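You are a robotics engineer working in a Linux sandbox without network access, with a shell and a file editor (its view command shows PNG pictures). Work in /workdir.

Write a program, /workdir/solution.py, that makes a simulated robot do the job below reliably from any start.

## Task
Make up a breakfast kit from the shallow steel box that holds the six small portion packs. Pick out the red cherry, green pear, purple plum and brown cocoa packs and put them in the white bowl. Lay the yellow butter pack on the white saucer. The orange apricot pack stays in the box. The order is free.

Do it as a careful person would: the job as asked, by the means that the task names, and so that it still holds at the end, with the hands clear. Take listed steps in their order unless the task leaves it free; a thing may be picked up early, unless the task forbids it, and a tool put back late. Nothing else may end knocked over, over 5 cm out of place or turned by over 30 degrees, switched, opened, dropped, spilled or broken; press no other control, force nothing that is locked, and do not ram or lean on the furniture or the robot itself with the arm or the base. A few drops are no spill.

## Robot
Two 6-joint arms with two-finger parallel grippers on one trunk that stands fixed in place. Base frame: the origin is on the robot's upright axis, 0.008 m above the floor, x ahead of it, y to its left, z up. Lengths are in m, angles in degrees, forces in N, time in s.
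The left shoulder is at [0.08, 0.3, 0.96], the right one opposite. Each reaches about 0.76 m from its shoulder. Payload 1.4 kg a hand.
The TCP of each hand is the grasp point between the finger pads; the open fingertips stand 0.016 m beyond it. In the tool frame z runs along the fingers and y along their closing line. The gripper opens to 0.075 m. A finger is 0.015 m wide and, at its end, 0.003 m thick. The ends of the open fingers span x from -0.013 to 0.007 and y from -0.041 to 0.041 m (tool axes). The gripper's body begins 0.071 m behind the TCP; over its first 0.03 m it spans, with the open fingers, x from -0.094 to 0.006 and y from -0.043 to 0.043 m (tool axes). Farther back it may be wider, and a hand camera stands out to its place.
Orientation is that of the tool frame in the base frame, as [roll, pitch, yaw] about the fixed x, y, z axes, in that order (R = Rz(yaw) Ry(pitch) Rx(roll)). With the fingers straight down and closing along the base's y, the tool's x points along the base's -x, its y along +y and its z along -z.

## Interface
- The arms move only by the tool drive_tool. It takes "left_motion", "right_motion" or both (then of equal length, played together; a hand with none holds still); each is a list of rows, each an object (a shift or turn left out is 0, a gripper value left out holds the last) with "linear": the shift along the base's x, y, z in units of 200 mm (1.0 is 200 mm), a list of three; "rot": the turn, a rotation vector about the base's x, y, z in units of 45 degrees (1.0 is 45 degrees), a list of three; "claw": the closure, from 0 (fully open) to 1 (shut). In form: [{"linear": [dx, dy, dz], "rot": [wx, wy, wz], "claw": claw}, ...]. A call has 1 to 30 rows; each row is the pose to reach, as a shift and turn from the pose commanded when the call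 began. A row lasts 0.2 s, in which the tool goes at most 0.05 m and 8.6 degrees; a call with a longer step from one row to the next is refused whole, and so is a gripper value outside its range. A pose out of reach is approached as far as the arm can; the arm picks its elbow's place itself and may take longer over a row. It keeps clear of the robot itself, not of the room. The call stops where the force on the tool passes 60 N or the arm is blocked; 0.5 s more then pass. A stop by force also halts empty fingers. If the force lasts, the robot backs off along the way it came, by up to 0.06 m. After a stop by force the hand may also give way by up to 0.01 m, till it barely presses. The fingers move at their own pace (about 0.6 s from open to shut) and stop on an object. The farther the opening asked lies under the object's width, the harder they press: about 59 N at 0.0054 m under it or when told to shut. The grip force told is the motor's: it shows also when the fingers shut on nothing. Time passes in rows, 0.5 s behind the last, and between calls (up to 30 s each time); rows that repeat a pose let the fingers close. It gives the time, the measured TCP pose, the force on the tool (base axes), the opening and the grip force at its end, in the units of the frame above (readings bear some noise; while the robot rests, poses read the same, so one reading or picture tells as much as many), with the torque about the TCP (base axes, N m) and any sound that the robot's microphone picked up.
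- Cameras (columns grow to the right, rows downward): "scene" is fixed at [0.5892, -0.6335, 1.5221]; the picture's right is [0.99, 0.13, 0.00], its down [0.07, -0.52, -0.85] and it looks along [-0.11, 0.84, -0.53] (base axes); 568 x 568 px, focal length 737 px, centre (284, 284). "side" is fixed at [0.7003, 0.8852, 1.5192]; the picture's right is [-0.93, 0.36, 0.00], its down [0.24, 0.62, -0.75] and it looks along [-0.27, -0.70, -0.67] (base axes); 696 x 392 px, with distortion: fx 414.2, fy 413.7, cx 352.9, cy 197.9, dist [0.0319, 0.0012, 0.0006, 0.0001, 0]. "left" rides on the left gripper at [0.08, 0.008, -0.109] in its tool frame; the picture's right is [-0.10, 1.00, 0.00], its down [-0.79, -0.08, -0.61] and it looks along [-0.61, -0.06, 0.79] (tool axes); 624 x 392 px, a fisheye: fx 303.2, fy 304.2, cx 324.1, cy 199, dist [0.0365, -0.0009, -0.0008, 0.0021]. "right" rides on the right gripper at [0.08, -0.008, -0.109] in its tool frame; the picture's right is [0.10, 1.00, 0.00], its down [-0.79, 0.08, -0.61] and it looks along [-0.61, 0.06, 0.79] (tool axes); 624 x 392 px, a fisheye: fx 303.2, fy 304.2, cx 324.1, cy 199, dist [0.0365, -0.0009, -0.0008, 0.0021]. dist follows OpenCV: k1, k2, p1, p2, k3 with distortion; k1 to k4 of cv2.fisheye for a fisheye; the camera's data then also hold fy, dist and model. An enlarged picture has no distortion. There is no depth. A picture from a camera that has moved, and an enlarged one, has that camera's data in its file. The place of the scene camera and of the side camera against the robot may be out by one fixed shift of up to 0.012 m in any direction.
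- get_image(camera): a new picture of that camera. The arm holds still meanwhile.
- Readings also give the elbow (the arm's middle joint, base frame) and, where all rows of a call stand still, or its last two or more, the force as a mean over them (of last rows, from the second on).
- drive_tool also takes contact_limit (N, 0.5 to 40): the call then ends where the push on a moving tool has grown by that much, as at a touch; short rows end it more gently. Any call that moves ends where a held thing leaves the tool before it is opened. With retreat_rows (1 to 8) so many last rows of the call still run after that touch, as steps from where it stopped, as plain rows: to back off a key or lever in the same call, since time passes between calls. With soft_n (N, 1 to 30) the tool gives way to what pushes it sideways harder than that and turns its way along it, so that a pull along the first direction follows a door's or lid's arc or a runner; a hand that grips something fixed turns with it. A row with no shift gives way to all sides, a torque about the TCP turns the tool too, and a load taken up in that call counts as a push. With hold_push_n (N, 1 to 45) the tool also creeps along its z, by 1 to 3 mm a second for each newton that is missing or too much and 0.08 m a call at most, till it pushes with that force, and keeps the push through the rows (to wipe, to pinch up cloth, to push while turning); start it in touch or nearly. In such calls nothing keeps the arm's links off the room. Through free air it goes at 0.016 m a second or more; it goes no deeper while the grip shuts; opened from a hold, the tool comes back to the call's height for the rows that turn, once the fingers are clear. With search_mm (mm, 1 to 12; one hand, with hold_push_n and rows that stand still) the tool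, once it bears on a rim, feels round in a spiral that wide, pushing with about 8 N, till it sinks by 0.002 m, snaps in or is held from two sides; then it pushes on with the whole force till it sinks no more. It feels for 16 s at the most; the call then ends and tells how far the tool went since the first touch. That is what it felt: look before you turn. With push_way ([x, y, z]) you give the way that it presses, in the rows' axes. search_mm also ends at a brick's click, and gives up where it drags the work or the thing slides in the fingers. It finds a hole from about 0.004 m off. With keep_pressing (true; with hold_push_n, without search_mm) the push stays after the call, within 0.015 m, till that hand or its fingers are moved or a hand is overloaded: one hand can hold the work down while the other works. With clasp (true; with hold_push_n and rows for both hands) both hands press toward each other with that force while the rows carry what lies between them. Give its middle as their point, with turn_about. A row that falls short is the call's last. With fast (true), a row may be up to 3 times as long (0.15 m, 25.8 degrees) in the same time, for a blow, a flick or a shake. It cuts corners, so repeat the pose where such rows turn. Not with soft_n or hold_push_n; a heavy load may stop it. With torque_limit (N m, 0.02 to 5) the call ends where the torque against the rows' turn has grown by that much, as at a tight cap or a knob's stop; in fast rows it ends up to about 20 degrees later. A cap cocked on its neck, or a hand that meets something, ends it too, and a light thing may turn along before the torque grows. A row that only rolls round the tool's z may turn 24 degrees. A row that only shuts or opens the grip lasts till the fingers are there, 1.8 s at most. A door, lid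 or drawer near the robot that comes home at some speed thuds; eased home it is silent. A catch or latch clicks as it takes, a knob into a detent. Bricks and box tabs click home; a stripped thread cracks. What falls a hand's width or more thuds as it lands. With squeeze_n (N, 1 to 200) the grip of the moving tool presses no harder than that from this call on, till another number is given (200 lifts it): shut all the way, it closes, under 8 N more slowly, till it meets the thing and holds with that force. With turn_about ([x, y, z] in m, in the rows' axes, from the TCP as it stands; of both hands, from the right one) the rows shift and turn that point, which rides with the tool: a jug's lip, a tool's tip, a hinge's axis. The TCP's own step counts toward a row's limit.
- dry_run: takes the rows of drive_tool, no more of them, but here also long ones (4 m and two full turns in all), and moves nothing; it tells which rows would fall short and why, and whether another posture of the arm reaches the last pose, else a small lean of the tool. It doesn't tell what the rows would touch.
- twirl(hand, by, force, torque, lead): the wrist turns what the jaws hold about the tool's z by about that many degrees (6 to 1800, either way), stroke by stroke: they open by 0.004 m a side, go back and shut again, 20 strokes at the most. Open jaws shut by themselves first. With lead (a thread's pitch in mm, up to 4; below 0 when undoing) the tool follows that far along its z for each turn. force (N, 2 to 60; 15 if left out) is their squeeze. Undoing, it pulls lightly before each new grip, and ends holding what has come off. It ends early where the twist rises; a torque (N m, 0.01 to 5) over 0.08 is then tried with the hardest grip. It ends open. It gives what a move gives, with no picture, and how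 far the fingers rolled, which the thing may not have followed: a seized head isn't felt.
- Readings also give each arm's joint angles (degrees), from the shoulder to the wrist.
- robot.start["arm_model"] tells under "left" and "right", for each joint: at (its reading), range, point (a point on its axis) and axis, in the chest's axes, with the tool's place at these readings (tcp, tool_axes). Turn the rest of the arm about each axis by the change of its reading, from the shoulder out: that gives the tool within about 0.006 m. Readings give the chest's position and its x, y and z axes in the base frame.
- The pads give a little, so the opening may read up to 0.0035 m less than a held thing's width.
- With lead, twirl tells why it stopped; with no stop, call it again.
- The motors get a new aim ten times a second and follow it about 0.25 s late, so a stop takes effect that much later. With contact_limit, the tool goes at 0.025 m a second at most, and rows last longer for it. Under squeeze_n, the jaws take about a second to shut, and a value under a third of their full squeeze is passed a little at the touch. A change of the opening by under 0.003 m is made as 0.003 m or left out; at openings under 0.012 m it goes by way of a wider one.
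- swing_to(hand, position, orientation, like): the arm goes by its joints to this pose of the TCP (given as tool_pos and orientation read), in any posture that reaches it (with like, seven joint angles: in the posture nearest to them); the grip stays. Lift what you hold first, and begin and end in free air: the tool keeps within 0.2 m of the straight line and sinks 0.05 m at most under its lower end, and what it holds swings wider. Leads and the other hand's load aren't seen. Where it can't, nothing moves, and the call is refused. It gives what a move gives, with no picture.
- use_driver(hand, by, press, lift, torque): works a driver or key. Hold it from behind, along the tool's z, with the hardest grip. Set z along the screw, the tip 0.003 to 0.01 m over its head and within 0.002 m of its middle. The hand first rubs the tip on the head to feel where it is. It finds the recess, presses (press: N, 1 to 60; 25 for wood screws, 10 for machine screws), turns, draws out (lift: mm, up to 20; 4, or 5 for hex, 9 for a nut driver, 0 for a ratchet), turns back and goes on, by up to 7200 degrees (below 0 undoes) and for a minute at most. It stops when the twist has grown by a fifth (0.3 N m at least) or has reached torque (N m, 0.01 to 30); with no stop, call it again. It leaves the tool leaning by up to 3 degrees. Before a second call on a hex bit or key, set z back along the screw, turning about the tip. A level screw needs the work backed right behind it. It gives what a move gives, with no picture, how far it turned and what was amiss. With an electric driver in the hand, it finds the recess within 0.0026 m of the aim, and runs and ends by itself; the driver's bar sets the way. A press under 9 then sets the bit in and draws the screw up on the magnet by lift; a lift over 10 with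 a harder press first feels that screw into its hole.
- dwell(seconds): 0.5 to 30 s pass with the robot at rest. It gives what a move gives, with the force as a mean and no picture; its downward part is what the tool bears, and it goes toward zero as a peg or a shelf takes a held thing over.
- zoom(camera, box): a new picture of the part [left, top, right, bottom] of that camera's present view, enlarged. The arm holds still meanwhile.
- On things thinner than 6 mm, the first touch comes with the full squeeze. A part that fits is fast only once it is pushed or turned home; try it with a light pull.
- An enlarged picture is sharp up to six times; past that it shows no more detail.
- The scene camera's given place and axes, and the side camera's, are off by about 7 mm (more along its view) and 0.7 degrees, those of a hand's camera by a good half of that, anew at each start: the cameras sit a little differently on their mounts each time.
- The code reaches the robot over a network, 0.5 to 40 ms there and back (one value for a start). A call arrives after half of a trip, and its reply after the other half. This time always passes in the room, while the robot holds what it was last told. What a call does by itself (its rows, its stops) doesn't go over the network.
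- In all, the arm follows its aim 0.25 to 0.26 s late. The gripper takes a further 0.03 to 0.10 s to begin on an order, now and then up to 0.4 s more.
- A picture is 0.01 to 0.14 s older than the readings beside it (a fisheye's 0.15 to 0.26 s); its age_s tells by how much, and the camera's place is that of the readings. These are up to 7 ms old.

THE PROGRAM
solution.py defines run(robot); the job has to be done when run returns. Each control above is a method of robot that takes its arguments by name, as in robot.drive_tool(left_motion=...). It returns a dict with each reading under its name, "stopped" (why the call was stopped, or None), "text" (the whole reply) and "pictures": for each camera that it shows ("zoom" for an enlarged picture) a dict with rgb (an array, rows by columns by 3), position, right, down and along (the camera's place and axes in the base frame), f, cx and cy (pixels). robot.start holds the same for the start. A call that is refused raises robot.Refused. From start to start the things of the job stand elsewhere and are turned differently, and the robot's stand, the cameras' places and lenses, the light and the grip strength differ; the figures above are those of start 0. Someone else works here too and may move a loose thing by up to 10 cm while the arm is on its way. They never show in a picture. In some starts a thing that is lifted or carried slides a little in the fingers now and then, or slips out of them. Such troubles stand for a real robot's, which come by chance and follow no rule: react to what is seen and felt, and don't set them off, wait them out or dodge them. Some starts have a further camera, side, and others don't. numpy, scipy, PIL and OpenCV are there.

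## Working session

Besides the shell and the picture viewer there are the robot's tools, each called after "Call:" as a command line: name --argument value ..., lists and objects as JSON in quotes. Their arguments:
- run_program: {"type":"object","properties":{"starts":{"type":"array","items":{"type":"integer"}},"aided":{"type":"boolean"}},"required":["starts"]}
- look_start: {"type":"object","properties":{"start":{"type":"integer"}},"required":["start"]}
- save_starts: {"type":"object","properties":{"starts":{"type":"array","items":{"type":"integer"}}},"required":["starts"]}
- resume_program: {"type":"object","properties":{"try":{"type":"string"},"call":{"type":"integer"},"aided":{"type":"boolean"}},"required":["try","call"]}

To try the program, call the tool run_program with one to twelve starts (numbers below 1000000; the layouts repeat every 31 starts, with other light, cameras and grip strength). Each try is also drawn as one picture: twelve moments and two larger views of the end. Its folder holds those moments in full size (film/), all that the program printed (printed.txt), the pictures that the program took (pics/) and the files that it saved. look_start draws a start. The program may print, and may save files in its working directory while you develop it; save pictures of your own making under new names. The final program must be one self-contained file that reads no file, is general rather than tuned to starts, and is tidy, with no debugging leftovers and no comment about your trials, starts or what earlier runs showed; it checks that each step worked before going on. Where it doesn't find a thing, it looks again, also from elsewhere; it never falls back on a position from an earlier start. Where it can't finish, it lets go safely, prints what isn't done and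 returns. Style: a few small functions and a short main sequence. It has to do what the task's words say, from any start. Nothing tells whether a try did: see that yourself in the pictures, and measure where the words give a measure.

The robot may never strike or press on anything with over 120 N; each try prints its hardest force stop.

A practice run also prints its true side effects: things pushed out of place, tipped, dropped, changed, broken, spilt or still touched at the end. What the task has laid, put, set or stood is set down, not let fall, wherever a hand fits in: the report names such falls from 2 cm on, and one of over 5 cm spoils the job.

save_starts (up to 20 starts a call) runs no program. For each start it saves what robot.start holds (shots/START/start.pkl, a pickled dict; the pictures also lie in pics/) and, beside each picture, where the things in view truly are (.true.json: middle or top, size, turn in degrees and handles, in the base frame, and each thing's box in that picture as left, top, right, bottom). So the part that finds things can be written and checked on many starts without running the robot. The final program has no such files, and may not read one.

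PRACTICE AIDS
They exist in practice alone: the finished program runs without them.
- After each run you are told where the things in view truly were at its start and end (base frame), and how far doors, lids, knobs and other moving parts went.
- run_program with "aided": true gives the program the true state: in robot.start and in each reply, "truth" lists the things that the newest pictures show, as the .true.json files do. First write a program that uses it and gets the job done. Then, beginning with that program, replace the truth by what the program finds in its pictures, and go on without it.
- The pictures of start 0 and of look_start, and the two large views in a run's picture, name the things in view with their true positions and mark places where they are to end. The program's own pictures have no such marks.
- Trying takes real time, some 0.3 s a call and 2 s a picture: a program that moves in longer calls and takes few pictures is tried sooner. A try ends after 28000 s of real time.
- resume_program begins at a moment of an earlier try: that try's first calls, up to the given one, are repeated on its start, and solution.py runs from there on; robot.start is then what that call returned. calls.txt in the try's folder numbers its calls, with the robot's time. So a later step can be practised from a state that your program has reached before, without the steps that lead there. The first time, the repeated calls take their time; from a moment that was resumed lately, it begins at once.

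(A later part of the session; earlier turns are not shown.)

```bash
cd /workdir; cat > my/truth.py <<'E'
import json,glob
def truth(s):
    T={}
    for f in glob.glob(f'/workdir/shots/{s}/pics/*.true.json'):
        for t in json.load(open(f))['things']: T[t['name']]=t
    return T
if __name__=='__main__':
  for s in range(20):
    T=truth(s)
    print(s,' | '.join(f"{n[:4]} {T[n]['centre']} {T[n]['size']} {T[n]['yaw']:.0f}" for n in ['fruit pan','cereal bowl','saucer'] if n in T))
    print('   ',' | '.join(f"{n[:3]} {T[n+' portion']['centre'][:2]} {T[n+' portion']['yaw']:.0f}" for n in ['cherry','pear','plum','butter','cocoa','apricot']), T['cherry portion']['size'],T['plum portion']['size'],T['plum portion']['foot_top_z'])
E
python3 my/truth.py; python3 -c "
import sys;sys.path.insert(0,'my')
from truth import *
for s in (3,4): print([(k,v['centre']) for k,v in truth(s).items()])"
```

```text
0 frui [0.605, 0.23, 0.867] [0.265, 0.162, 0.03] -90 | cere [0.536, 0.474, 0.881] [0.148, 0.141, 0.058] -155 | sauc [0.608, -0.001, 0.862] [0.136, 0.129, 0.019] -7
    che [0.564, 0.31] -180 | pea [0.565, 0.23] -180 | plu [0.565, 0.15] -180 | but [0.639, 0.32] -180 | coc [0.64, 0.23] -180 | apr [0.64, 0.14] -180 [0.044, 0.033, 0.014] [0.044, 0.033, 0.014] [0.856, 0.87]
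1 frui [0.613, 0.158, 0.871] [0.265, 0.162, 0.03] -94 | cere [0.655, 0.403, 0.885] [0.148, 0.141, 0.058] 75 | sauc [0.574, -0.086, 0.866] [0.138, 0.131, 0.019] 80
    che [0.578, 0.24] 176 | pea [0.573, 0.16] 176 | plu [0.568, 0.08] 176 | but [0.654, 0.245] 176 | coc [0.648, 0.156] 176 | apr [0.642, 0.066] 176 [0.044, 0.033, 0.015] [0.044, 0.033, 0.015] [0.86, 0.875]
2 frui [0.616, 0.201, 0.882] [0.265, 0.162, 0.03] -96 | cere [0.562, 0.453, 0.897] [0.148, 0.141, 0.058] -83 | sauc [0.613, -0.023, 0.877] [0.135, 0.128, 0.019] -98
    che [0.584, 0.285] 174 | pea [0.576, 0.205] 174 | plu [0.568, 0.126] 174 | but [0.66, 0.287] 174 | coc [0.651, 0.198] 174 | apr [0.642, 0.108] 174 [0.044, 0.034, 0.014] [0.044, 0.034, 0.014] [0.871, 0.886]
3 cere [0.583, 0.589, 0.889] [0.148, 0.141, 0.058] -9 | sauc [0.608, 0.123, 0.869] [0.133, 0.127, 0.019] -170
[('cherry portion', [0.598, 0.438, 0.871]), ('cereal bowl', [0.583, 0.589, 0.889]), ('pear portion', [0.597, 0.358, 0.871]), ('plum portion', [0.595, 0.278, 0.871]), ('cocoa portion', [0.672, 0.356, 0.871]), ('butter portion', [0.673, 0.446, 0.871]), ('saucer', [0.608, 0.123, 0.869]), ('probe thermometer', [0.573, -0.199, 0.871]), ('blending pot', [0.648, -0.473, 0.915]), ('salad counter top drawer', [0.682, -0.204, 0.677]), ('ice maker switch', [0.723, -0.065, 0.94]), ('egg', [0.606, 0.786, 0.883])]
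[('cherry portion', [0.546, 0.328, 0.87]), ('cereal bowl', [0.563, 0.494, 0.888]), ('pear portion', [0.553, 0.248, 0.87]), ('plum portion', [0.56, 0.168, 0.87]), ('cocoa portion', [0.628, 0.255, 0.87]), ('butter portion', [0.62, 0.344, 0.87]), ('saucer', [0.582, 0.018, 0.87]), ('probe thermometer', [0.591, -0.308, 0.87]), ('egg', [0.57, 0.744, 0.883]), ('egg pan', [0.547, 0.737, 0.884]), ('ice maker switch', [0.726, -0.158, 0.939]), ('salad counter top drawer', [0.7, -0.301, 0.676])]Traceback (most recent call last):
  File "/workdir/my/truth.py", line 11, in <module>
    print('   ',' | '.join(f"{n[:3]} {T[n+' portion']['centre'][:2]} {T[n+' portion']['yaw']:.0f}" for n in ['cherry','pear','plum','butter','cocoa','apricot']), T['cherry portion']['size'],T['plum portion']['size'],T['plum portion']['foot_top_z'])
                ~~~~~~~~~~^^^^^^^^^^^^^^^^^^^^^^^^^^^^^^^^^^^^^^^^^^^^^^^^^^^^^^^^^^^^^^^^^^^^^^^^^^^^^^^^^^^^^^^^^^^^^^^^^^^^^^^^^^^^^^^^^^^^^^^^^^^^^^^^^^^^^^
  File "/workdir/my/truth.py", line 11, in <genexpr>
    print('   ',' | '.join(f"{n[:3]} {T[n+' portion']['centre'][:2]} {T[n+' portion']['yaw']:.0f}" for n in ['cherry','pear','plum','butter','cocoa','apricot']), T['cherry portion']['size'],T['plum portion']['size'],T['plum portion']['foot_top_z'])
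                                      ~^^^^^^^^^^^^^^
KeyError: 'apricot portion'
```

```bash
cd /workdir; sed -i "s/for n in \['cherry','pear','plum','butter','cocoa','apricot'\])/for n in ['cherry','pear','plum','butter','cocoa','apricot'] if n+' portion' in T)/" my/truth.py; python3 my/truth.py
```

```text
0 frui [0.605, 0.23, 0.867] [0.265, 0.162, 0.03] -90 | cere [0.536, 0.474, 0.881] [0.148, 0.141, 0.058] -155 | sauc [0.608, -0.001, 0.862] [0.136, 0.129, 0.019] -7
    che [0.564, 0.31] -180 | pea [0.565, 0.23] -180 | plu [0.565, 0.15] -180 | but [0.639, 0.32] -180 | coc [0.64, 0.23] -180 | apr [0.64, 0.14] -180 [0.044, 0.033, 0.014] [0.044, 0.033, 0.014] [0.856, 0.87]
1 frui [0.613, 0.158, 0.871] [0.265, 0.162, 0.03] -94 | cere [0.655, 0.403, 0.885] [0.148, 0.141, 0.058] 75 | sauc [0.574, -0.086, 0.866] [0.138, 0.131, 0.019] 80
    che [0.578, 0.24] 176 | pea [0.573, 0.16] 176 | plu [0.568, 0.08] 176 | but [0.654, 0.245] 176 | coc [0.648, 0.156] 176 | apr [0.642, 0.066] 176 [0.044, 0.033, 0.015] [0.044, 0.033, 0.015] [0.86, 0.875]
2 frui [0.616, 0.201, 0.882] [0.265, 0.162, 0.03] -96 | cere [0.562, 0.453, 0.897] [0.148, 0.141, 0.058] -83 | sauc [0.613, -0.023, 0.877] [0.135, 0.128, 0.019] -98
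    che [0.584, 0.285] 174 | pea [0.576, 0.205] 174 | plu [0.568, 0.126] 174 | but [0.66, 0.287] 174 | coc [0.651, 0.198] 174 | apr [0.642, 0.108] 174 [0.044, 0.034, 0.014] [0.044, 0.034, 0.014] [0.871, 0.886]
3 cere [0.583, 0.589, 0.889] [0.148, 0.141, 0.058] -9 | sauc [0.608, 0.123, 0.869] [0.133, 0.127, 0.019] -170
    che [0.598, 0.438] 179 | pea [0.597, 0.358] 179 | plu [0.595, 0.278] 179 | but [0.673, 0.446] 179 | coc [0.672, 0.356] 179 [0.044, 0.033, 0.015] [0.044, 0.033, 0.015] [0.864, 0.879]
4 cere [0.563, 0.494, 0.888] [0.148, 0.141, 0.058] 74 | sauc [0.582, 0.018, 0.87] [0.151, 0.144, 0.021] 85
    che [0.546, 0.328] -175 | pea [0.553, 0.248] -175 | plu [0.56, 0.168] -175 | but [0.62, 0.344] -175 | coc [0.628, 0.255] -175 [0.045, 0.034, 0.014] [0.045, 0.034, 0.014] [0.863, 0.878]
5 cere [0.562, 0.517, 0.88] [0.148, 0.141, 0.058] 87 | sauc [0.595, 0.041, 0.861] [0.14, 0.133, 0.02] 101
    che [0.564, 0.36] -178 | pea [0.567, 0.28] -178 | plu [0.57, 0.2] -178 | but [0.639, 0.373] -178 | coc [0.642, 0.283] -178 [0.043, 0.033, 0.014] [0.043, 0.033, 0.014] [0.855, 0.869]
6 cere [0.565, 0.492, 0.886] [0.148, 0.141, 0.058] -176 | sauc [0.514, 0.051, 0.867] [0.132, 0.125, 0.018] -175
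    che [0.527, 0.346] -174 | pea [0.535, 0.266] -174 | plu [0.543, 0.187] -174 | but [0.6, 0.364] -174 | coc [0.61, 0.274] -174 [0.043, 0.033, 0.014] [0.043, 0.033, 0.014] [0.861, 0.876]
7 frui [0.613, 0.215, 0.873] [0.265, 0.162, 0.03] -91 | cere [0.588, 0.45, 0.888] [0.148, 0.141, 0.058] -166 | sauc [0.696, -0.026, 0.868] [0.135, 0.129, 0.019] -1
    che [0.575, 0.296] 179 | pea [0.573, 0.216] 179 | plu [0.571, 0.136] 179 | but [0.65, 0.304] 179 | coc [0.648, 0.214] 179 | apr [0.646, 0.124] 179 [0.044, 0.033, 0.014] [0.044, 0.033, 0.014] [0.862, 0.876]
8 frui [0.612, 0.207, 0.884] [0.265, 0.162, 0.03] -92 | cere [0.558, 0.431, 0.898] [0.148, 0.141, 0.058] -1 | sauc [0.614, -0.023, 0.878] [0.139, 0.132, 0.019] 102
    che [0.574, 0.288] 178 | pea [0.572, 0.208] 178 | plu [0.569, 0.128] 178 | but [0.649, 0.295] 178 | coc [0.647, 0.206] 178 | apr [0.644, 0.116] 178 [0.043, 0.033, 0.015] [0.043, 0.033, 0.015] [0.873, 0.888]
9 frui [0.623, 0.129, 0.879] [0.265, 0.162, 0.03] -95 | cere [0.586, 0.368, 0.893] [0.148, 0.141, 0.058] 73 | sauc [0.605, -0.113, 0.874] [0.138, 0.131, 0.019] 89
    che [0.591, 0.212] 175 | pea [0.583, 0.132] 175 | plu [0.575, 0.053] 175 | but [0.666, 0.215] 175 | coc [0.658, 0.125] 175 | apr [0.649, 0.036] 175 [0.045, 0.034, 0.015] [0.045, 0.034, 0.015] [0.868, 0.883]
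10 cere [0.609, 0.5, 0.882] [0.148, 0.141, 0.058] 7 | sauc [0.628, 0.027, 0.862] [0.131, 0.125, 0.018] -77
    che [0.534, 0.333] -175 | pea [0.541, 0.254] -175 | plu [0.548, 0.174] -175 | but [0.607, 0.35] -175 | coc [0.616, 0.261] -175 [0.045, 0.034, 0.015] [0.045, 0.034, 0.015] [0.857, 0.871]
11 frui [0.625, 0.235, 0.87] [0.265, 0.162, 0.03] -91 | cere [0.575, 0.487, 0.884] [0.148, 0.141, 0.058] 76 | sauc [0.674, 0.007, 0.865] [0.146, 0.139, 0.02] -92
    che [0.586, 0.316] 179 | pea [0.585, 0.236] 179 | plu [0.584, 0.156] 179 | but [0.662, 0.325] 179 | coc [0.66, 0.235] 179 | apr [0.658, 0.145] 179 [0.046, 0.035, 0.014] [0.046, 0.035, 0.014] [0.859, 0.873]
12 frui [0.608, 0.52, 0.876] [0.265, 0.162, 0.03] -87 | cere [0.589, 0.763, 0.89] [0.148, 0.141, 0.058] 109 | sauc [0.59, 0.273, 0.87] [0.131, 0.124, 0.018] -74
    che [0.564, 0.598] -177 | pea [0.568, 0.518] -177 | plu [0.572, 0.438] -177 | but [0.638, 0.612] -177 | coc [0.643, 0.522] -177 [0.045, 0.034, 0.014] [0.045, 0.034, 0.014] [0.865, 0.879]
13 cere [0.588, 0.634, 0.894] [0.148, 0.141, 0.058] -11 | sauc [0.718, 0.166, 0.875] [0.146, 0.139, 0.02] 9
    che [0.573, 0.474] -178 | pea [0.576, 0.394] -178 | plu [0.579, 0.314] -178 | but [0.648, 0.487] -178 | coc [0.651, 0.397] -178 [0.044, 0.034, 0.015] [0.044, 0.034, 0.015] [0.869, 0.884]
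14 frui [0.601, 0.187, 0.872] [0.265, 0.162, 0.03] -93 | cere [0.555, 0.419, 0.886] [0.148, 0.141, 0.058] -180 | sauc [0.667, -0.037, 0.867] [0.145, 0.138, 0.02] -96
    che [0.564, 0.269] 177 | pea [0.561, 0.189] 177 | plu [0.557, 0.109] 177 | but [0.64, 0.276] 177 | coc [0.636, 0.186] 177 | apr [0.632, 0.096] 177 [0.043, 0.033, 0.014] [0.043, 0.033, 0.014] [0.861, 0.876]
15 cere [0.519, 0.496, 0.88] [0.148, 0.141, 0.058] -69 | sauc [0.653, 0.005, 0.86] [0.13, 0.124, 0.018] -179
    che [0.546, 0.332] -180 | pea [0.546, 0.252] -180 | plu [0.547, 0.172] -180 | but [0.621, 0.342] -180 | coc [0.621, 0.252] -180 [0.043, 0.033, 0.014] [0.043, 0.033, 0.014] [0.855, 0.869]
16 cere [0.612, 0.5, 0.887] [0.148, 0.141, 0.058] 82 | sauc [0.681, 0.024, 0.868] [0.142, 0.135, 0.02] -83
    che [0.557, 0.336] -176 | pea [0.562, 0.257] -176 | plu [0.567, 0.177] -176 | but [0.631, 0.351] -176 | coc [0.637, 0.262] -176 [0.043, 0.033, 0.014] [0.043, 0.033, 0.014] [0.862, 0.876]
17 frui [0.631, 0.233, 0.883] [0.265, 0.162, 0.03] -91 | cere [0.566, 0.479, 0.898] [0.148, 0.141, 0.058] -62 | sauc [0.56, -0.004, 0.878] [0.137, 0.13, 0.019] 1
    che [0.592, 0.314] 179 | pea [0.591, 0.234] 179 | plu [0.589, 0.154] 179 | but [0.668, 0.323] 179 | coc [0.666, 0.233] 179 | apr [0.664, 0.143] 179 [0.043, 0.033, 0.015] [0.043, 0.033, 0.015] [0.872, 0.887]
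18 frui [0.614, 0.196, 0.872] [0.265, 0.162, 0.03] -88 | cere [0.66, 0.432, 0.886] [0.148, 0.141, 0.058] -75 | sauc [0.595, -0.048, 0.867] [0.149, 0.142, 0.021] 164
    che [0.572, 0.274] -178 | pea [0.574, 0.194] -178 | plu [0.577, 0.114] -178 | but [0.647, 0.287] -178 | coc [0.649, 0.197] -178 | apr [0.652, 0.107] -178 [0.045, 0.034, 0.014] [0.045, 0.034, 0.014] [0.861, 0.875]
19 frui [0.634, 0.124, 0.879] [0.265, 0.162, 0.03] -97 | cere [0.627, 0.381, 0.893] [0.148, 0.141, 0.058] 176 | sauc [0.673, -0.125, 0.874] [0.144, 0.137, 0.02] 95
    che [0.603, 0.208] 173 | pea [0.594, 0.129] 173 | plu [0.585, 0.049] 173 | but [0.679, 0.209] 173 | coc [0.669, 0.12] 173 | apr [0.658, 0.03] 173 [0.044, 0.034, 0.015] [0.044, 0.034, 0.015] [0.868, 0.883]
```

Call:
save_starts --starts '[20,21,22,23,24,25,26,27,28,29,30,31,32,33,34,35,36,37,38,39]'

```text
shots/20: start.pkl, pics/000_scene.true.json, pics/000_right.true.json, pics/000_left.true.json, pics/000_side.true.json
shots/21: start.pkl, pics/000_scene.true.json, pics/000_right.true.json, pics/000_left.true.json, pics/000_side.true.json
shots/22: start.pkl, pics/000_scene.true.json, pics/000_right.true.json, pics/000_left.true.json, pics/000_side.true.json
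shots/23: start.pkl, pics/000_scene.true.json, pics/000_right.true.json, pics/000_left.true.json, pics/000_side.true.json
shots/24: start.pkl, pics/000_scene.true.json, pics/000_right.true.json, pics/000_left.true.json, pics/000_side.true.json
shots/25: start.pkl, pics/000_scene.true.json, pics/000_right.true.json, pics/000_left.true.json, pics/000_side.true.json
shots/26: start.pkl, pics/000_scene.true.json, pics/000_right.true.json, pics/000_left.true.json, pics/000_side.true.json
shots/27: start.pkl, pics/000_scene.true.json, pics/000_right.true.json, pics/000_left.true.json, pics/000_side.true.json
shots/28: start.pkl, pics/000_scene.true.json, pics/000_right.true.json, pics/000_left.true.json, pics/000_side.true.json
shots/29: start.pkl, pics/000_scene.true.json, pics/000_right.true.json, pics/000_left.true.json, pics/000_side.true.json
shots/30: start.pkl, pics/000_scene.true.json, pics/000_right.true.json, pics/000_left.true.json, pics/000_side.true.json
shots/31: start.pkl, pics/000_scene.true.json, pics/000_right.true.json, pics/000_left.true.json, pics/000_side.true.json
shots/32: start.pkl, pics/000_scene.true.json, pics/000_right.true.json, pics/000_left.true.json, pics/000_side.true.json
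shots/33: start.pkl, pics/000_scene.true.json, pics/000_right.true.json, pics/000_left.true.json, pics/000_side.true.json
shots/34: start.pkl, pics/000_scene.true.json, pics/000_right.true.json, pics/000_left.true.json, pics/000_side.true.json
shots/35: start.pkl, pics/000_scene.true.json, pics/000_right.true.json, pics/000_left.true.json, pics/000_side.true.json
shots/36: start.pkl, pics/000_scene.true.json, pics/000_right.true.json, pics/000_left.true.json, pics/000_side.true.json
shots/37: start.pkl, pics/000_scene.true.json, pics/000_right.true.json, pics/000_left.true.json, pics/000_side.true.json
shots/38: start.pkl, pics/000_scene.true.json, pics/000_right.true.json, pics/000_left.true.json, pics/000_side.true.json
shots/39: start.pkl, pics/000_scene.true.json, pics/000_right.true.json, pics/000_left.true.json, pics/000_side.true.json
```

```bash
cd /workdir; sed -i "s/range(20)/range(20,40)/" my/truth.py; python3 my/truth.py; python3 -c "
import pickle,numpy as np,cv2
ims=[]
for s in range(20,40):
    d=pickle.load(open(f'shots/{s}/start.pkl','rb'))
    im=d['pictures']['scene']['rgb'].copy()
    print(s,im.shape,list(d['pictures']),d['pictures']['scene']['position'],d['pictures']['scene']['f'],d['left_tool_pos'],d['left_orientation'],d['right_tool_pos'], d['pictures']['left']['f'],d['pictures']['left']['rgb'].shape)
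    im=cv2.resize(im,(400,400))
    cv2.putText(im,str(s),(10,30),0,1,(255,255,0),2)
    ims.append(im)
m=np.vstack([np.hstack(ims[i*5:i*5+5]) for i in range(4)])
cv2.imwrite(f'my/m2.png',m[...,::-1])
"
```

```text
20 frui [0.625, 0.144, 0.885] [0.265, 0.162, 0.03] -95 | cere [0.679, 0.384, 0.899] [0.148, 0.141, 0.058] 171 | sauc [0.611, -0.093, 0.879] [0.139, 0.132, 0.019] 67
    che [0.593, 0.227] 175 | pea [0.586, 0.148] 175 | plu [0.578, 0.068] 175 | but [0.668, 0.23] 175 | coc [0.66, 0.141] 175 | apr [0.652, 0.051] 175 [0.046, 0.035, 0.015] [0.046, 0.035, 0.015] [0.874, 0.888]
21 frui [0.615, 0.201, 0.873] [0.265, 0.162, 0.03] -91 | cere [0.579, 0.442, 0.887] [0.148, 0.141, 0.058] -72 | sauc [0.55, -0.032, 0.867] [0.137, 0.131, 0.019] -169
    che [0.577, 0.282] 179 | pea [0.575, 0.202] 179 | plu [0.573, 0.122] 179 | but [0.652, 0.29] 179 | coc [0.65, 0.2] 179 | apr [0.647, 0.11] 179 [0.043, 0.033, 0.015] [0.043, 0.033, 0.015] [0.862, 0.877]
22 cere [0.487, 0.487, 0.891] [0.148, 0.141, 0.058] 171 | sauc [0.62, 0.019, 0.872] [0.151, 0.144, 0.021] -108
    che [0.519, 0.327] -174 | pea [0.527, 0.248] -174 | plu [0.535, 0.168] -174 | but [0.593, 0.345] -174 | coc [0.601, 0.255] -174 [0.046, 0.035, 0.014] [0.046, 0.035, 0.014] [0.866, 0.88]
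23 frui [0.611, 0.217, 0.873] [0.265, 0.162, 0.03] -94 | cere [0.575, 0.456, 0.887] [0.148, 0.141, 0.058] 73 | sauc [0.57, -0.007, 0.868] [0.15, 0.143, 0.021] 3
    che [0.577, 0.3] 176 | pea [0.571, 0.22] 176 | plu [0.565, 0.14] 176 | but [0.653, 0.304] 176 | coc [0.646, 0.214] 176 | apr [0.639, 0.124] 176 [0.044, 0.034, 0.015] [0.044, 0.034, 0.015] [0.862, 0.877]
24 cere [0.685, 0.658, 0.896] [0.148, 0.141, 0.058] 97 | sauc [0.656, 0.155, 0.877] [0.149, 0.142, 0.021] 26
    che [0.604, 0.472] -175 | pea [0.612, 0.392] -175 | plu [0.619, 0.313] -175 | but [0.678, 0.489] -175 | coc [0.686, 0.399] -175 [0.044, 0.033, 0.015] [0.044, 0.033, 0.015] [0.871, 0.886]
25 frui [0.613, 0.168, 0.868] [0.265, 0.162, 0.03] -89 | cere [0.536, 0.418, 0.882] [0.148, 0.141, 0.058] -77 | sauc [0.623, -0.061, 0.862] [0.137, 0.13, 0.019] 96
    che [0.572, 0.247] -179 | pea [0.573, 0.167] -179 | plu [0.574, 0.087] -179 | but [0.647, 0.258] -179 | coc [0.648, 0.168] -179 | apr [0.65, 0.078] -179 [0.043, 0.033, 0.014] [0.043, 0.033, 0.014] [0.857, 0.871]
26 cere [0.782, 0.544, 0.894] [0.148, 0.141, 0.058] 178 | sauc [0.672, 0.08, 0.875] [0.138, 0.132, 0.019] -4
    che [0.636, 0.389] 174 | pea [0.628, 0.309] 174 | plu [0.619, 0.23] 174 | but [0.712, 0.391] 174 | coc [0.702, 0.302] 174 [0.043, 0.032, 0.015] [0.043, 0.032, 0.015] [0.869, 0.884]
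27 frui [0.609, 0.206, 0.881] [0.265, 0.162, 0.03] -91 | cere [0.667, 0.427, 0.895] [0.148, 0.141, 0.058] 2 | sauc [0.591, -0.019, 0.876] [0.137, 0.131, 0.019] 6
    che [0.571, 0.287] 179 | pea [0.569, 0.207] 179 | plu [0.567, 0.127] 179 | but [0.646, 0.295] 179 | coc [0.644, 0.205] 179 | apr [0.642, 0.115] 179 [0.044, 0.034, 0.015] [0.044, 0.034, 0.015] [0.87, 0.885]
28 cere [0.625, 0.534, 0.884] [0.148, 0.141, 0.058] -90 | sauc [0.594, 0.066, 0.865] [0.149, 0.142, 0.021] -89
    che [0.55, 0.381] -175 | pea [0.557, 0.301] -175 | plu [0.564, 0.221] -175 | but [0.624, 0.397] -175 | coc [0.632, 0.308] -175 [0.043, 0.033, 0.015] [0.043, 0.033, 0.015] [0.859, 0.874]
29 frui [0.597, 0.192, 0.87] [0.265, 0.162, 0.03] -91 | cere [0.636, 0.425, 0.884] [0.148, 0.141, 0.058] 81 | sauc [0.627, -0.022, 0.864] [0.139, 0.133, 0.02] -180
    che [0.558, 0.273] 179 | pea [0.557, 0.193] 179 | plu [0.557, 0.113] 179 | but [0.633, 0.282] 179 | coc [0.632, 0.192] 179 | apr [0.632, 0.102] 179 [0.045, 0.034, 0.014] [0.045, 0.034, 0.014] [0.859, 0.873]
30 frui [0.599, -0.248, 0.867] [0.265, 0.162, 0.03] -128 | cere [0.707, -0.024, 0.881] [0.148, 0.141, 0.058] -44 | sauc [0.473, -0.449, 0.862] [0.141, 0.134, 0.02] 120
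    che [0.617, -0.161] 142 | pea [0.568, -0.224] 142 | plu [0.518, -0.286] 142 | but [0.682, -0.199] 142 | coc [0.627, -0.27] 142 | apr [0.571, -0.341] 142 [0.043, 0.033, 0.014] [0.043, 0.033, 0.014] [0.856, 0.87]
31 cere [0.536, 0.474, 0.881] [0.148, 0.141, 0.058] -155 | sauc [0.608, -0.001, 0.862] [0.136, 0.129, 0.019] -7
    che [0.564, 0.31] -180 | pea [0.565, 0.23] -180 | plu [0.565, 0.15] -180 | but [0.639, 0.32] -180 | coc [0.64, 0.23] -180 [0.044, 0.033, 0.014] [0.044, 0.033, 0.014] [0.856, 0.87]
32 frui [0.613, 0.158, 0.871] [0.265, 0.162, 0.03] -94 | cere [0.655, 0.403, 0.885] [0.148, 0.141, 0.058] 75 | sauc [0.574, -0.086, 0.866] [0.138, 0.131, 0.019] 80
    che [0.578, 0.24] 176 | pea [0.573, 0.16] 176 | plu [0.568, 0.08] 176 | but [0.654, 0.245] 176 | coc [0.648, 0.156] 176 | apr [0.642, 0.066] 176 [0.044, 0.033, 0.015] [0.044, 0.033, 0.015] [0.86, 0.875]
33 frui [0.616, 0.201, 0.882] [0.265, 0.162, 0.03] -96 | cere [0.562, 0.453, 0.897] [0.148, 0.141, 0.058] -83 | sauc [0.613, -0.023, 0.877] [0.135, 0.128, 0.019] -98
    che [0.584, 0.285] 174 | pea [0.576, 0.205] 174 | plu [0.568, 0.126] 174 | but [0.66, 0.287] 174 | coc [0.651, 0.198] 174 | apr [0.642, 0.108] 174 [0.044, 0.034, 0.014] [0.044, 0.034, 0.014] [0.871, 0.886]
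34 cere [0.583, 0.589, 0.889] [0.148, 0.141, 0.058] -9 | sauc [0.608, 0.123, 0.869] [0.133, 0.127, 0.019] -170
    che [0.598, 0.438] 179 | pea [0.597, 0.358] 179 | plu [0.595, 0.278] 179 | but [0.673, 0.446] 179 | coc [0.672, 0.356] 179 [0.044, 0.033, 0.015] [0.044, 0.033, 0.015] [0.864, 0.879]
35 cere [0.563, 0.494, 0.888] [0.148, 0.141, 0.058] 74 | sauc [0.582, 0.018, 0.87] [0.151, 0.144, 0.021] 85
    che [0.546, 0.328] -175 | pea [0.553, 0.248] -175 | plu [0.56, 0.168] -175 | but [0.62, 0.344] -175 | coc [0.628, 0.255] -175 [0.045, 0.034, 0.014] [0.045, 0.034, 0.014] [0.863, 0.878]
36 cere [0.562, 0.517, 0.88] [0.148, 0.141, 0.058] 87 | sauc [0.595, 0.041, 0.861] [0.14, 0.133, 0.02] 101
    che [0.564, 0.36] -178 | pea [0.567, 0.28] -178 | plu [0.57, 0.2] -178 | but [0.639, 0.373] -178 | coc [0.642, 0.283] -178 [0.043, 0.033, 0.014] [0.043, 0.033, 0.014] [0.855, 0.869]
37 cere [0.565, 0.492, 0.886] [0.148, 0.141, 0.058] -176 | sauc [0.514, 0.051, 0.867] [0.132, 0.125, 0.018] -175
    che [0.527, 0.346] -174 | pea [0.535, 0.266] -174 | plu [0.543, 0.187] -174 | but [0.6, 0.364] -174 | coc [0.61, 0.274] -174 [0.043, 0.033, 0.014] [0.043, 0.033, 0.014] [0.861, 0.876]
38 frui [0.613, 0.215, 0.873] [0.265, 0.162, 0.03] -91 | cere [0.588, 0.45, 0.888] [0.148, 0.141, 0.058] -166 | sauc [0.696, -0.026, 0.868] [0.135, 0.129, 0.019] -1
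    che [0.575, 0.296] 179 | pea [0.573, 0.216] 179 | plu [0.571, 0.136] 179 | but [0.65, 0.304] 179 | coc [0.648, 0.214] 179 | apr [0.646, 0.124] 179 [0.044, 0.033, 0.014] [0.044, 0.033, 0.014] [0.862, 0.876]
39 frui [0.612, 0.207, 0.884] [0.265, 0.162, 0.03] -92 | cere [0.558, 0.431, 0.898] [0.148, 0.141, 0.058] -1 | sauc [0.614, -0.023, 0.878] [0.139, 0.132, 0.019] 102
    che [0.574, 0.288] 178 | pea [0.572, 0.208] 178 | plu [0.569, 0.128] 178 | but [0.649, 0.295] 178 | coc [0.647, 0.206] 178 | apr [0.644, 0.116] 178 [0.043, 0.033, 0.015] [0.043, 0.033, 0.015] [0.873, 0.888]
20 (568, 568, 3) ['scene', 'right', 'left', 'side'] [ 0.1424 -0.5961  2.0319] 689.2 [0.3992, 0.2995, 0.8845] [179.6, 0.4, 179.4] [0.3963, -0.3032, 0.8843] 303.2 (392, 624, 3)
21 (568, 568, 3) ['scene', 'right', 'left', 'side'] [ 0.6023 -0.6347  1.5464] 771.8 [0.396, 0.2991, 0.8848] [179.8, -0.1, 179.4] [0.3964, -0.3001, 0.8841] 303.2 (392, 624, 3)
22 (568, 568, 3) ['scene', 'right', 'left', 'side'] [0.4401 0.8039 1.8156] 662.6 [0.2075, 0.6217, 0.8895] [178.7, 0.3, -179.8] [0.3969, -0.3005, 0.884] 303.2 (392, 624, 3)
23 (568, 568, 3) ['scene', 'right', 'left', 'side'] [0.5065 1.1621 1.7529] 780.3 [0.3972, 0.2992, 0.8846] [179.6, 0.2, 179.4] [0.3959, -0.3026, 0.8841] 303.2 (392, 624, 3)
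24 (568, 568, 3) ['scene', 'right', 'left', 'side'] [-0.1206  0.5052  1.8131] 471.5 [0.1883, 0.6268, 0.8821] [179.9, -0.5, -179.9] [0.3979, -0.2998, 0.8842] 303.2 (392, 624, 3)
25 (568, 568, 3) ['scene', 'right', 'left', 'side'] [ 0.6402 -0.5842  1.5792] 664.6 [0.396, 0.3009, 0.8865] [-179.5, -0.2, -179.9] [0.3989, -0.3016, 0.8849] 303.2 (392, 624, 3)
26 (568, 568, 3) ['scene', 'right', 'left', 'side'] [-0.0327  0.9073  1.5509] 557.2 [0.2071, 0.6206, 0.8832] [179.7, -0.5, -179.8] [0.3979, -0.2999, 0.8844] 303.2 (392, 624, 3)
27 (568, 568, 3) ['scene', 'right', 'left', 'side'] [0.4469 0.6806 1.7526] 736.7 [0.3981, 0.2977, 0.8862] [-179.6, 0.4, 179.4] [0.3972, -0.2997, 0.8839] 303.2 (392, 624, 3)
28 (568, 568, 3) ['scene', 'right', 'left', 'side'] [-0.075   0.6503  1.7155] 568.2 [0.191, 0.6258, 0.8836] [179.9, -0.7, -179.9] [0.3979, -0.2991, 0.8844] 303.2 (392, 624, 3)
29 (568, 568, 3) ['scene', 'right', 'left', 'side'] [ 0.3337 -0.6247  1.5519] 780.3 [0.3955, 0.2998, 0.8871] [179.6, -0.3, 179.5] [0.3979, -0.2999, 0.8845] 303.2 (392, 624, 3)
30 (568, 568, 3) ['scene', 'right', 'left', 'side'] [0.9302 0.427  2.0534] 780.3 [0.394, 0.3015, 0.8914] [-179.7, -0.6, -180.0] [0.3973, -0.3029, 0.8843] 303.2 (392, 624, 3)
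31 (568, 568, 3) ['scene', 'right', 'left', 'side'] [0.1375 0.6443 1.8351] 698.9 [0.2228, 0.6147, 0.8929] [178.9, 0.0, -179.8] [0.3976, -0.2982, 0.8845] 303.2 (392, 624, 3)
32 (568, 568, 3) ['scene', 'right', 'left', 'side'] [ 0.623  -0.5101  1.7097] 670.9 [0.3995, 0.2992, 0.8848] [179.7, 0.6, 179.4] [0.3968, -0.2981, 0.8837] 303.2 (392, 624, 3)
33 (568, 568, 3) ['scene', 'right', 'left', 'side'] [ 0.5755 -0.5789  1.6308] 705.0 [0.3964, 0.2976, 0.8849] [-179.6, -0.1, 179.5] [0.3975, -0.3029, 0.884] 303.2 (392, 624, 3)
34 (568, 568, 3) ['scene', 'right', 'left', 'side'] [0.0829 0.6956 1.8245] 596.4 [0.1891, 0.6278, 0.8827] [179.7, -0.2, -179.9] [0.3982, -0.3008, 0.8843] 303.2 (392, 624, 3)
35 (568, 568, 3) ['scene', 'right', 'left', 'side'] [ 0.3006 -0.5226  1.7183] 497.1 [0.211, 0.6197, 0.8828] [179.5, -0.5, -179.9] [0.3975, -0.3007, 0.8842] 303.2 (392, 624, 3)
36 (568, 568, 3) ['scene', 'right', 'left', 'side'] [ 0.6365 -0.425   1.7974] 721.0 [0.2005, 0.6235, 0.8831] [179.6, -0.6, -179.8] [0.398, -0.299, 0.8847] 303.2 (392, 624, 3)
37 (568, 568, 3) ['scene', 'right', 'left', 'side'] [0.432  1.273  1.7632] 780.3 [0.1969, 0.6212, 0.8783] [-179.7, -0.8, 180.0] [0.3987, -0.3007, 0.8848] 303.2 (392, 624, 3)
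38 (568, 568, 3) ['scene', 'right', 'left', 'side'] [ 0.4953 -0.421   1.7896] 678.3 [0.3975, 0.2995, 0.8853] [179.9, 0.2, 179.5] [0.3937, -0.3012, 0.8843] 303.2 (392, 624, 3)
39 (568, 568, 3) ['scene', 'right', 'left', 'side'] [0.553  0.7465 1.6702] 617.6 [0.3982, 0.3012, 0.8857] [-179.7, 0.4, -180.0] [0.3978, -0.2995, 0.8845] 303.2 (392, 624, 3)
```

View /workdir/my/m2.png

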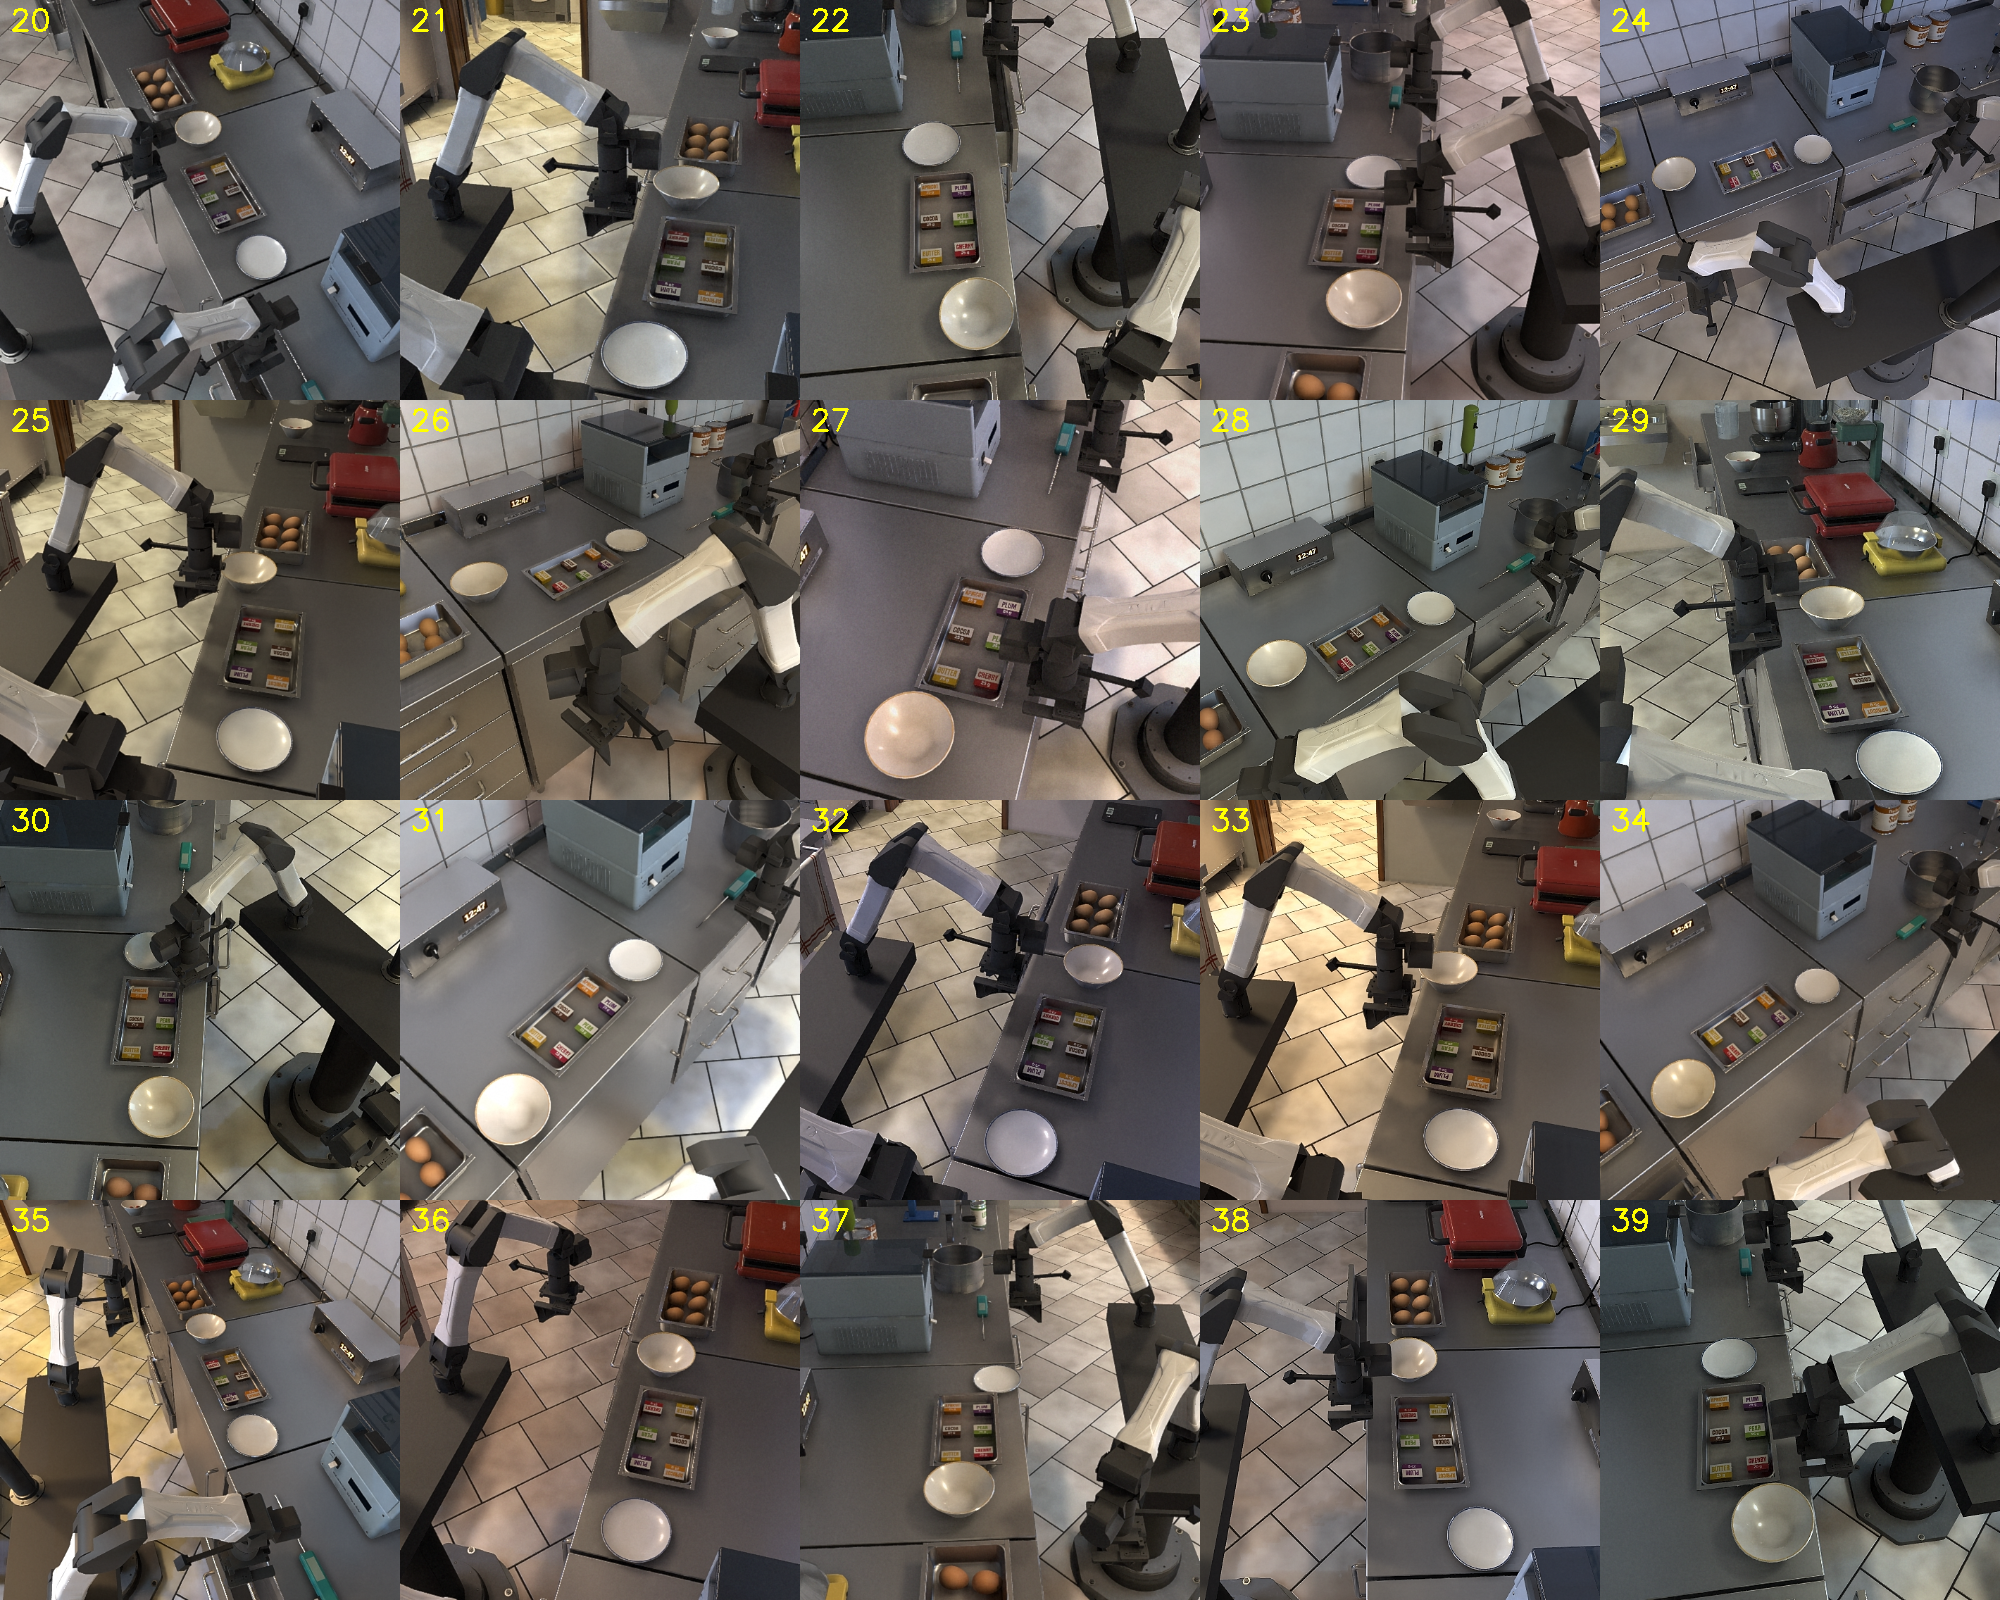

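```bash
cd /workdir; cat > solution.py <<'E'
import numpy as np, pickle, time
from scipy.spatial.transform import Rotation as Rot

def pose(r,h): return np.array(r[h+'_tool_pos']), Rot.from_euler('xyz',r[h+'_orientation'],degrees=True)
def orient(az,tilt,roll=0):
    return Rot.from_euler('z',az,degrees=True)*Rot.from_euler('y',-tilt,degrees=True)*Rot.from_euler('xyz',[180,0,180],degrees=True)*Rot.from_euler('z',roll,degrees=True)
def proj(c,P):
    d=np.array(P)-c['position']; z=d@c['along']
    return np.array([c['cx']+c['f']*(d@c['right'])/z,c['cy']+c['f']*(d@c['down'])/z])
LOG=[]
def run(robot):
    st={'r':robot.start}
    def log(tag,r):
        LOG.append((tag,r)); print(tag, {k:r[k] for k in r if k.startswith('left') or k in('t','stopped')}, list(r.get('pictures',{})))
    def go(p,R,claw=None,**kw):
        p0,R0=pose(st['r'],'left')
        d=np.array(p)-p0; w=(R*R0.inv()).as_rotvec(degrees=True)
        n=int(max(np.linalg.norm(d)/0.03,np.linalg.norm(w)/6,1))+1
        rows=[{'linear':list(d*k/n/0.2),'rot':list(w*k/n/45)} for k in range(1,n+1)]
        if claw is not None:
            for r in rows: r['claw']=claw
        st['r']=robot.drive_tool(left_motion=rows,**kw); log(f'go {np.round(p,4)} {np.round(R.as_euler("xyz",degrees=True),1)}',st['r'])
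        return st['r']
    T={t['name']:t for t in robot.start['truth']} if isinstance(robot.start['truth'],list) else robot.start['truth']
    print(type(robot.start['truth']))
    c=np.array([0.605,0.23,0.867])
    for cam in ('scene','side'):
        pc=robot.start['pictures'][cam]; u=proj(pc,c); w=0.17*pc['f']/np.linalg.norm(c-pc['position'])
        r=robot.zoom(camera=cam,box=[int(u[0]-w),int(u[1]-w),int(u[0]+w),int(u[1]+w)]); log('zoom',r); print(r['text'])
    r=go([0.40,0.3,1.0],orient(0,0)); print(r['text'])
    go([0.48,0.23,1.02],orient(0,0)); log('img',robot.get_image(camera='left'))
    go([0.56,0.23,0.98],orient(0,15)); log('img',robot.get_image(camera='left'))
    go([0.565,0.23,0.92],orient(0,20)); log('img',robot.get_image(camera='left'))
    go([0.565,0.23,0.92],orient(0,20),claw=0.3); log('img',robot.get_image(camera='left'))
    log('zoom',robot.zoom(camera='left',box=[200,80,450,300]))
    go([0.63,0.23,0.93],orient(0,35),claw=1); log('img',robot.get_image(camera='left'))
    for cam in ('scene','side'):
        pc=robot.start['pictures'][cam]; c=np.array([0.56,0.23,0.97]); u=proj(pc,c); w=0.15*pc['f']/np.linalg.norm(c-pc['position'])
        r=robot.zoom(camera=cam,box=[int(u[0]-w),int(u[1]-w),int(u[0]+w),int(u[1]+w)]); log('zoom',r)
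    print(robot.dry_run(left_motion=[{'linear':[0.5,0,0]}]))
    pickle.dump(LOG,open('log.pkl','wb'))
E
```

```text
(no output)
```

Call:
run_program --starts '[0]' --aided true

```text
start 0: the program ran to its end; ended at 7 s after 17 calls; force stops 0; side effects: none; picture: runs/003_start0/film.png
truly, at the start (base frame, m): cherry portion middle [0.564, 0.31, 0.863], turned -180.0 degrees; cereal bowl middle [0.536, 0.474, 0.881], turned -155.0 degrees; pear portion middle [0.565, 0.23, 0.863], turned -180.0 degrees; plum portion middle [0.565, 0.15, 0.863], turned -180.0 degrees; cocoa portion middle [0.64, 0.23, 0.863], turned -180.0 degrees; butter portion middle [0.639, 0.32, 0.863], turned -180.0 degrees; saucer middle [0.608, -0.001, 0.862], turned -7.0 degrees; probe thermometer middle [0.555, -0.328, 0.863], turned -90.0 degrees; fruit pan middle [0.605, 0.23, 0.867], turned -90.0 degrees; apricot portion middle [0.64, 0.14, 0.863], turned -180.0 degrees; ice maker switch middle [0.702, -0.19, 0.932], turned to -0.0 degrees (shut 0.0, open 44.0); salad counter top drawer middle [0.664, -0.33, 0.669], slid to 0.0 (shut 0.0, open 0.46); blending pot middle [0.636, -0.6, 0.907], turned -180.0 degrees; egg middle [0.563, 0.657, 0.875], turned -175.0 degrees; plate warmer door middle [0.476, 0.232, 0.49], turned to 0.0 degrees (shut 0.0, open 100.0); egg middle [0.624, 0.647, 0.876], turned 180.0 degrees
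truly, at the end (base frame, m): cherry portion middle [0.564, 0.31, 0.863], turned -180.0 degrees; cereal bowl middle [0.536, 0.474, 0.881], turned -155.0 degrees; pear portion middle [0.565, 0.23, 0.863], turned -180.0 degrees; plum portion middle [0.565, 0.15, 0.863], turned -180.0 degrees; cocoa portion middle [0.64, 0.23, 0.863], turned -180.0 degrees; butter portion middle [0.639, 0.32, 0.863], turned -180.0 degrees; saucer middle [0.608, -0.001, 0.862], turned -7.0 degrees; fruit pan middle [0.605, 0.23, 0.867], turned -90.0 degrees; apricot portion middle [0.64, 0.14, 0.863], turned -180.0 degrees; probe thermometer middle [0.555, -0.328, 0.863], turned -90.0 degrees; ice maker switch middle [0.702, -0.19, 0.932], turned to -0.0 degrees (shut 0.0, open 44.0); salad counter top drawer middle [0.664, -0.33, 0.669], slid to 0.0 (shut 0.0, open 0.46); plate warmer dial middle [0.981, 0.325, 0.908], turned to 0.0 degrees (shut 0.0, open 180.0); blending pot middle [0.636, -0.6, 0.907], turned -180.0 degrees; egg middle [0.624, 0.647, 0.876], turned 180.0 degrees; egg middle [0.563, 0.657, 0.875], turned -175.0 degrees
truly, parts that move: ice maker switch turns from 0 (shut) to 44 (open) degrees: -0 at the start, -0 to -0 on the way, -0 at the end; salad counter top drawer slides from 0 (shut) to 460 (open) mm: 0 at the start, 0 to 0 on the way, 0 at the end; plate warmer door turns from 0 (shut) to 100 (open) degrees: 0 at the start, 0 to 0 on the way, 0 at the end; probe thermometer switch turns from 0 (shut) to 44 (open) degrees: -0 at the start, -0 to -0 on the way, -0 at the end; plate warmer dial turns from 0 (shut) to 180 (open) degrees: 0 at the start, 0 to 0 on the way, 0 at the end
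 [{'name': 'cherry portion', 'centre': [0.564, 0.31, 0.863], 'size': [0.044, 0.033, 0.014], 'yaw': -180.0, 'tilt': 0, 'foot_top_z': [0.856, 0.87]}, {'name': 'cereal bowl', 'centre': [0.536, 0.474, 0.881], 'size': [0.148, 0.141, 0.058], 'yaw': -155.0, 'tilt': 0, 'foot_top_z': [0.852, 0.91]}, {'name': 'pear portion', 'centre': [0.565, 0.23, 0.863], 'size': [0.044, 0.033, 0.014], 'yaw': -180.0, 'tilt': 0, 'foot_top_z': [0.856, 0.87]}, {'name': 'plum portion', 'centre': [0.565, 0.15, 0.863], 'size': [0.044, 0.033, 0.014], 'yaw': -180.0, 'tilt': 0, 'foot_top_z': [0.856, 0.87]}, {'name': 'cocoa portion', 'centre': [0.64, 0.23, 0.863], 'size': [0.044, 0.033, 0.014], 'yaw': -180.0, 'tilt': 0, 'foot_top_z': [0.856, 0.87]}, {'name': 'butter portion', 'centre': [0.639, 0.32, 0.863], 'size': [0.044, 0.033, 0.014], 'yaw': -180.0, 'tilt': 0, 'foot_top_z': [0.856, 0.87]}, {'name': 'saucer', 'centre': [0.608, -0.001, 0.862], 'size': [0.136, 0.129, 0.019], 'yaw': -7.0, 'tilt': 0, 'foot_top_z': [0.852, 0.871]}, {'name': 'fruit pan', 'centre': [0.605, 0.23, 0.867], 'size': [0.265, 0.162, 0.03], 'yaw': -90.0, 'tilt': 0, 'foot_top_z': [0.852, 0.882]}, {'name': 'apricot portion', 'centre': [0.64, 0.14, 0.863], 'size': [0.044, 0.033, 0.014], 'yaw': -180.0, 'tilt': 0, 'foot_top_z': [0.856, 0.87]}, {'name': 'probe thermometer', 'centre': [0.555, -0.328, 0.863], 'size': [0.275, 0.036, 0.022], 'yaw': -90.0, 'tilt': 0, 'foot_top_z': [0.852, 0.874]}, {'name': 'ice maker switch', 'centre': [0.702, -0.19, 0.932], 'handles': [[0.697, -0.19, 0.931]], 'moves': 'turns', 'axis': [0.0, 1.0, 0.0], 'pivot': [0.713, -0.19, 0.937], 'now': -0.0, 'shut_open': [0.0, 44.0]}, {'name': 'salad counter top drawer', 'centre': [0.664, -0.33, 0.669], 'handles': [[0.433, -0.331, 0.725]], 'moves': 'slides', 'axis': [-1.0, 0.0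, 0.0], 'now': 0.0, 'shut_open': [0.0, 0.46]}, {'name': 'plate warmer dial', 'centre': [0.981, 0.325, 0.908], 'handles': [[0.972, 0.325, 0.908]], 'moves': 'turns', 'axis': [1.0, 0.0, 0.0], 'pivot': [0.991, 0.325, 0.908], 'now': 0.0, 'shut_open': [0.0, 180.0]}, {'name': 'blending pot', 'centre': [0.636, -0.6, 0.907], 'size': [0.276, 0.178, 0.11], 'yaw': -180.0, 'tilt': 0, 'foot_top_z': [0.852, 0.962]}, {'name': 'egg', 'centre': [0.624, 0.647, 0.876], 'size': [0.057, 0.043, 0.043], 'yaw': 180.0, 'tilt': 23, 'foot_top_z': [0.844, 0.908]}, {'name': 'egg', 'centre': [0.563, 0.657, 0.875], 'size': [0.057, 0.043, 0.043], 'yaw': -175.0, 'tilt': 28, 'foot_top_z': [0.842, 0.909]}], 'pictures': {}}
```

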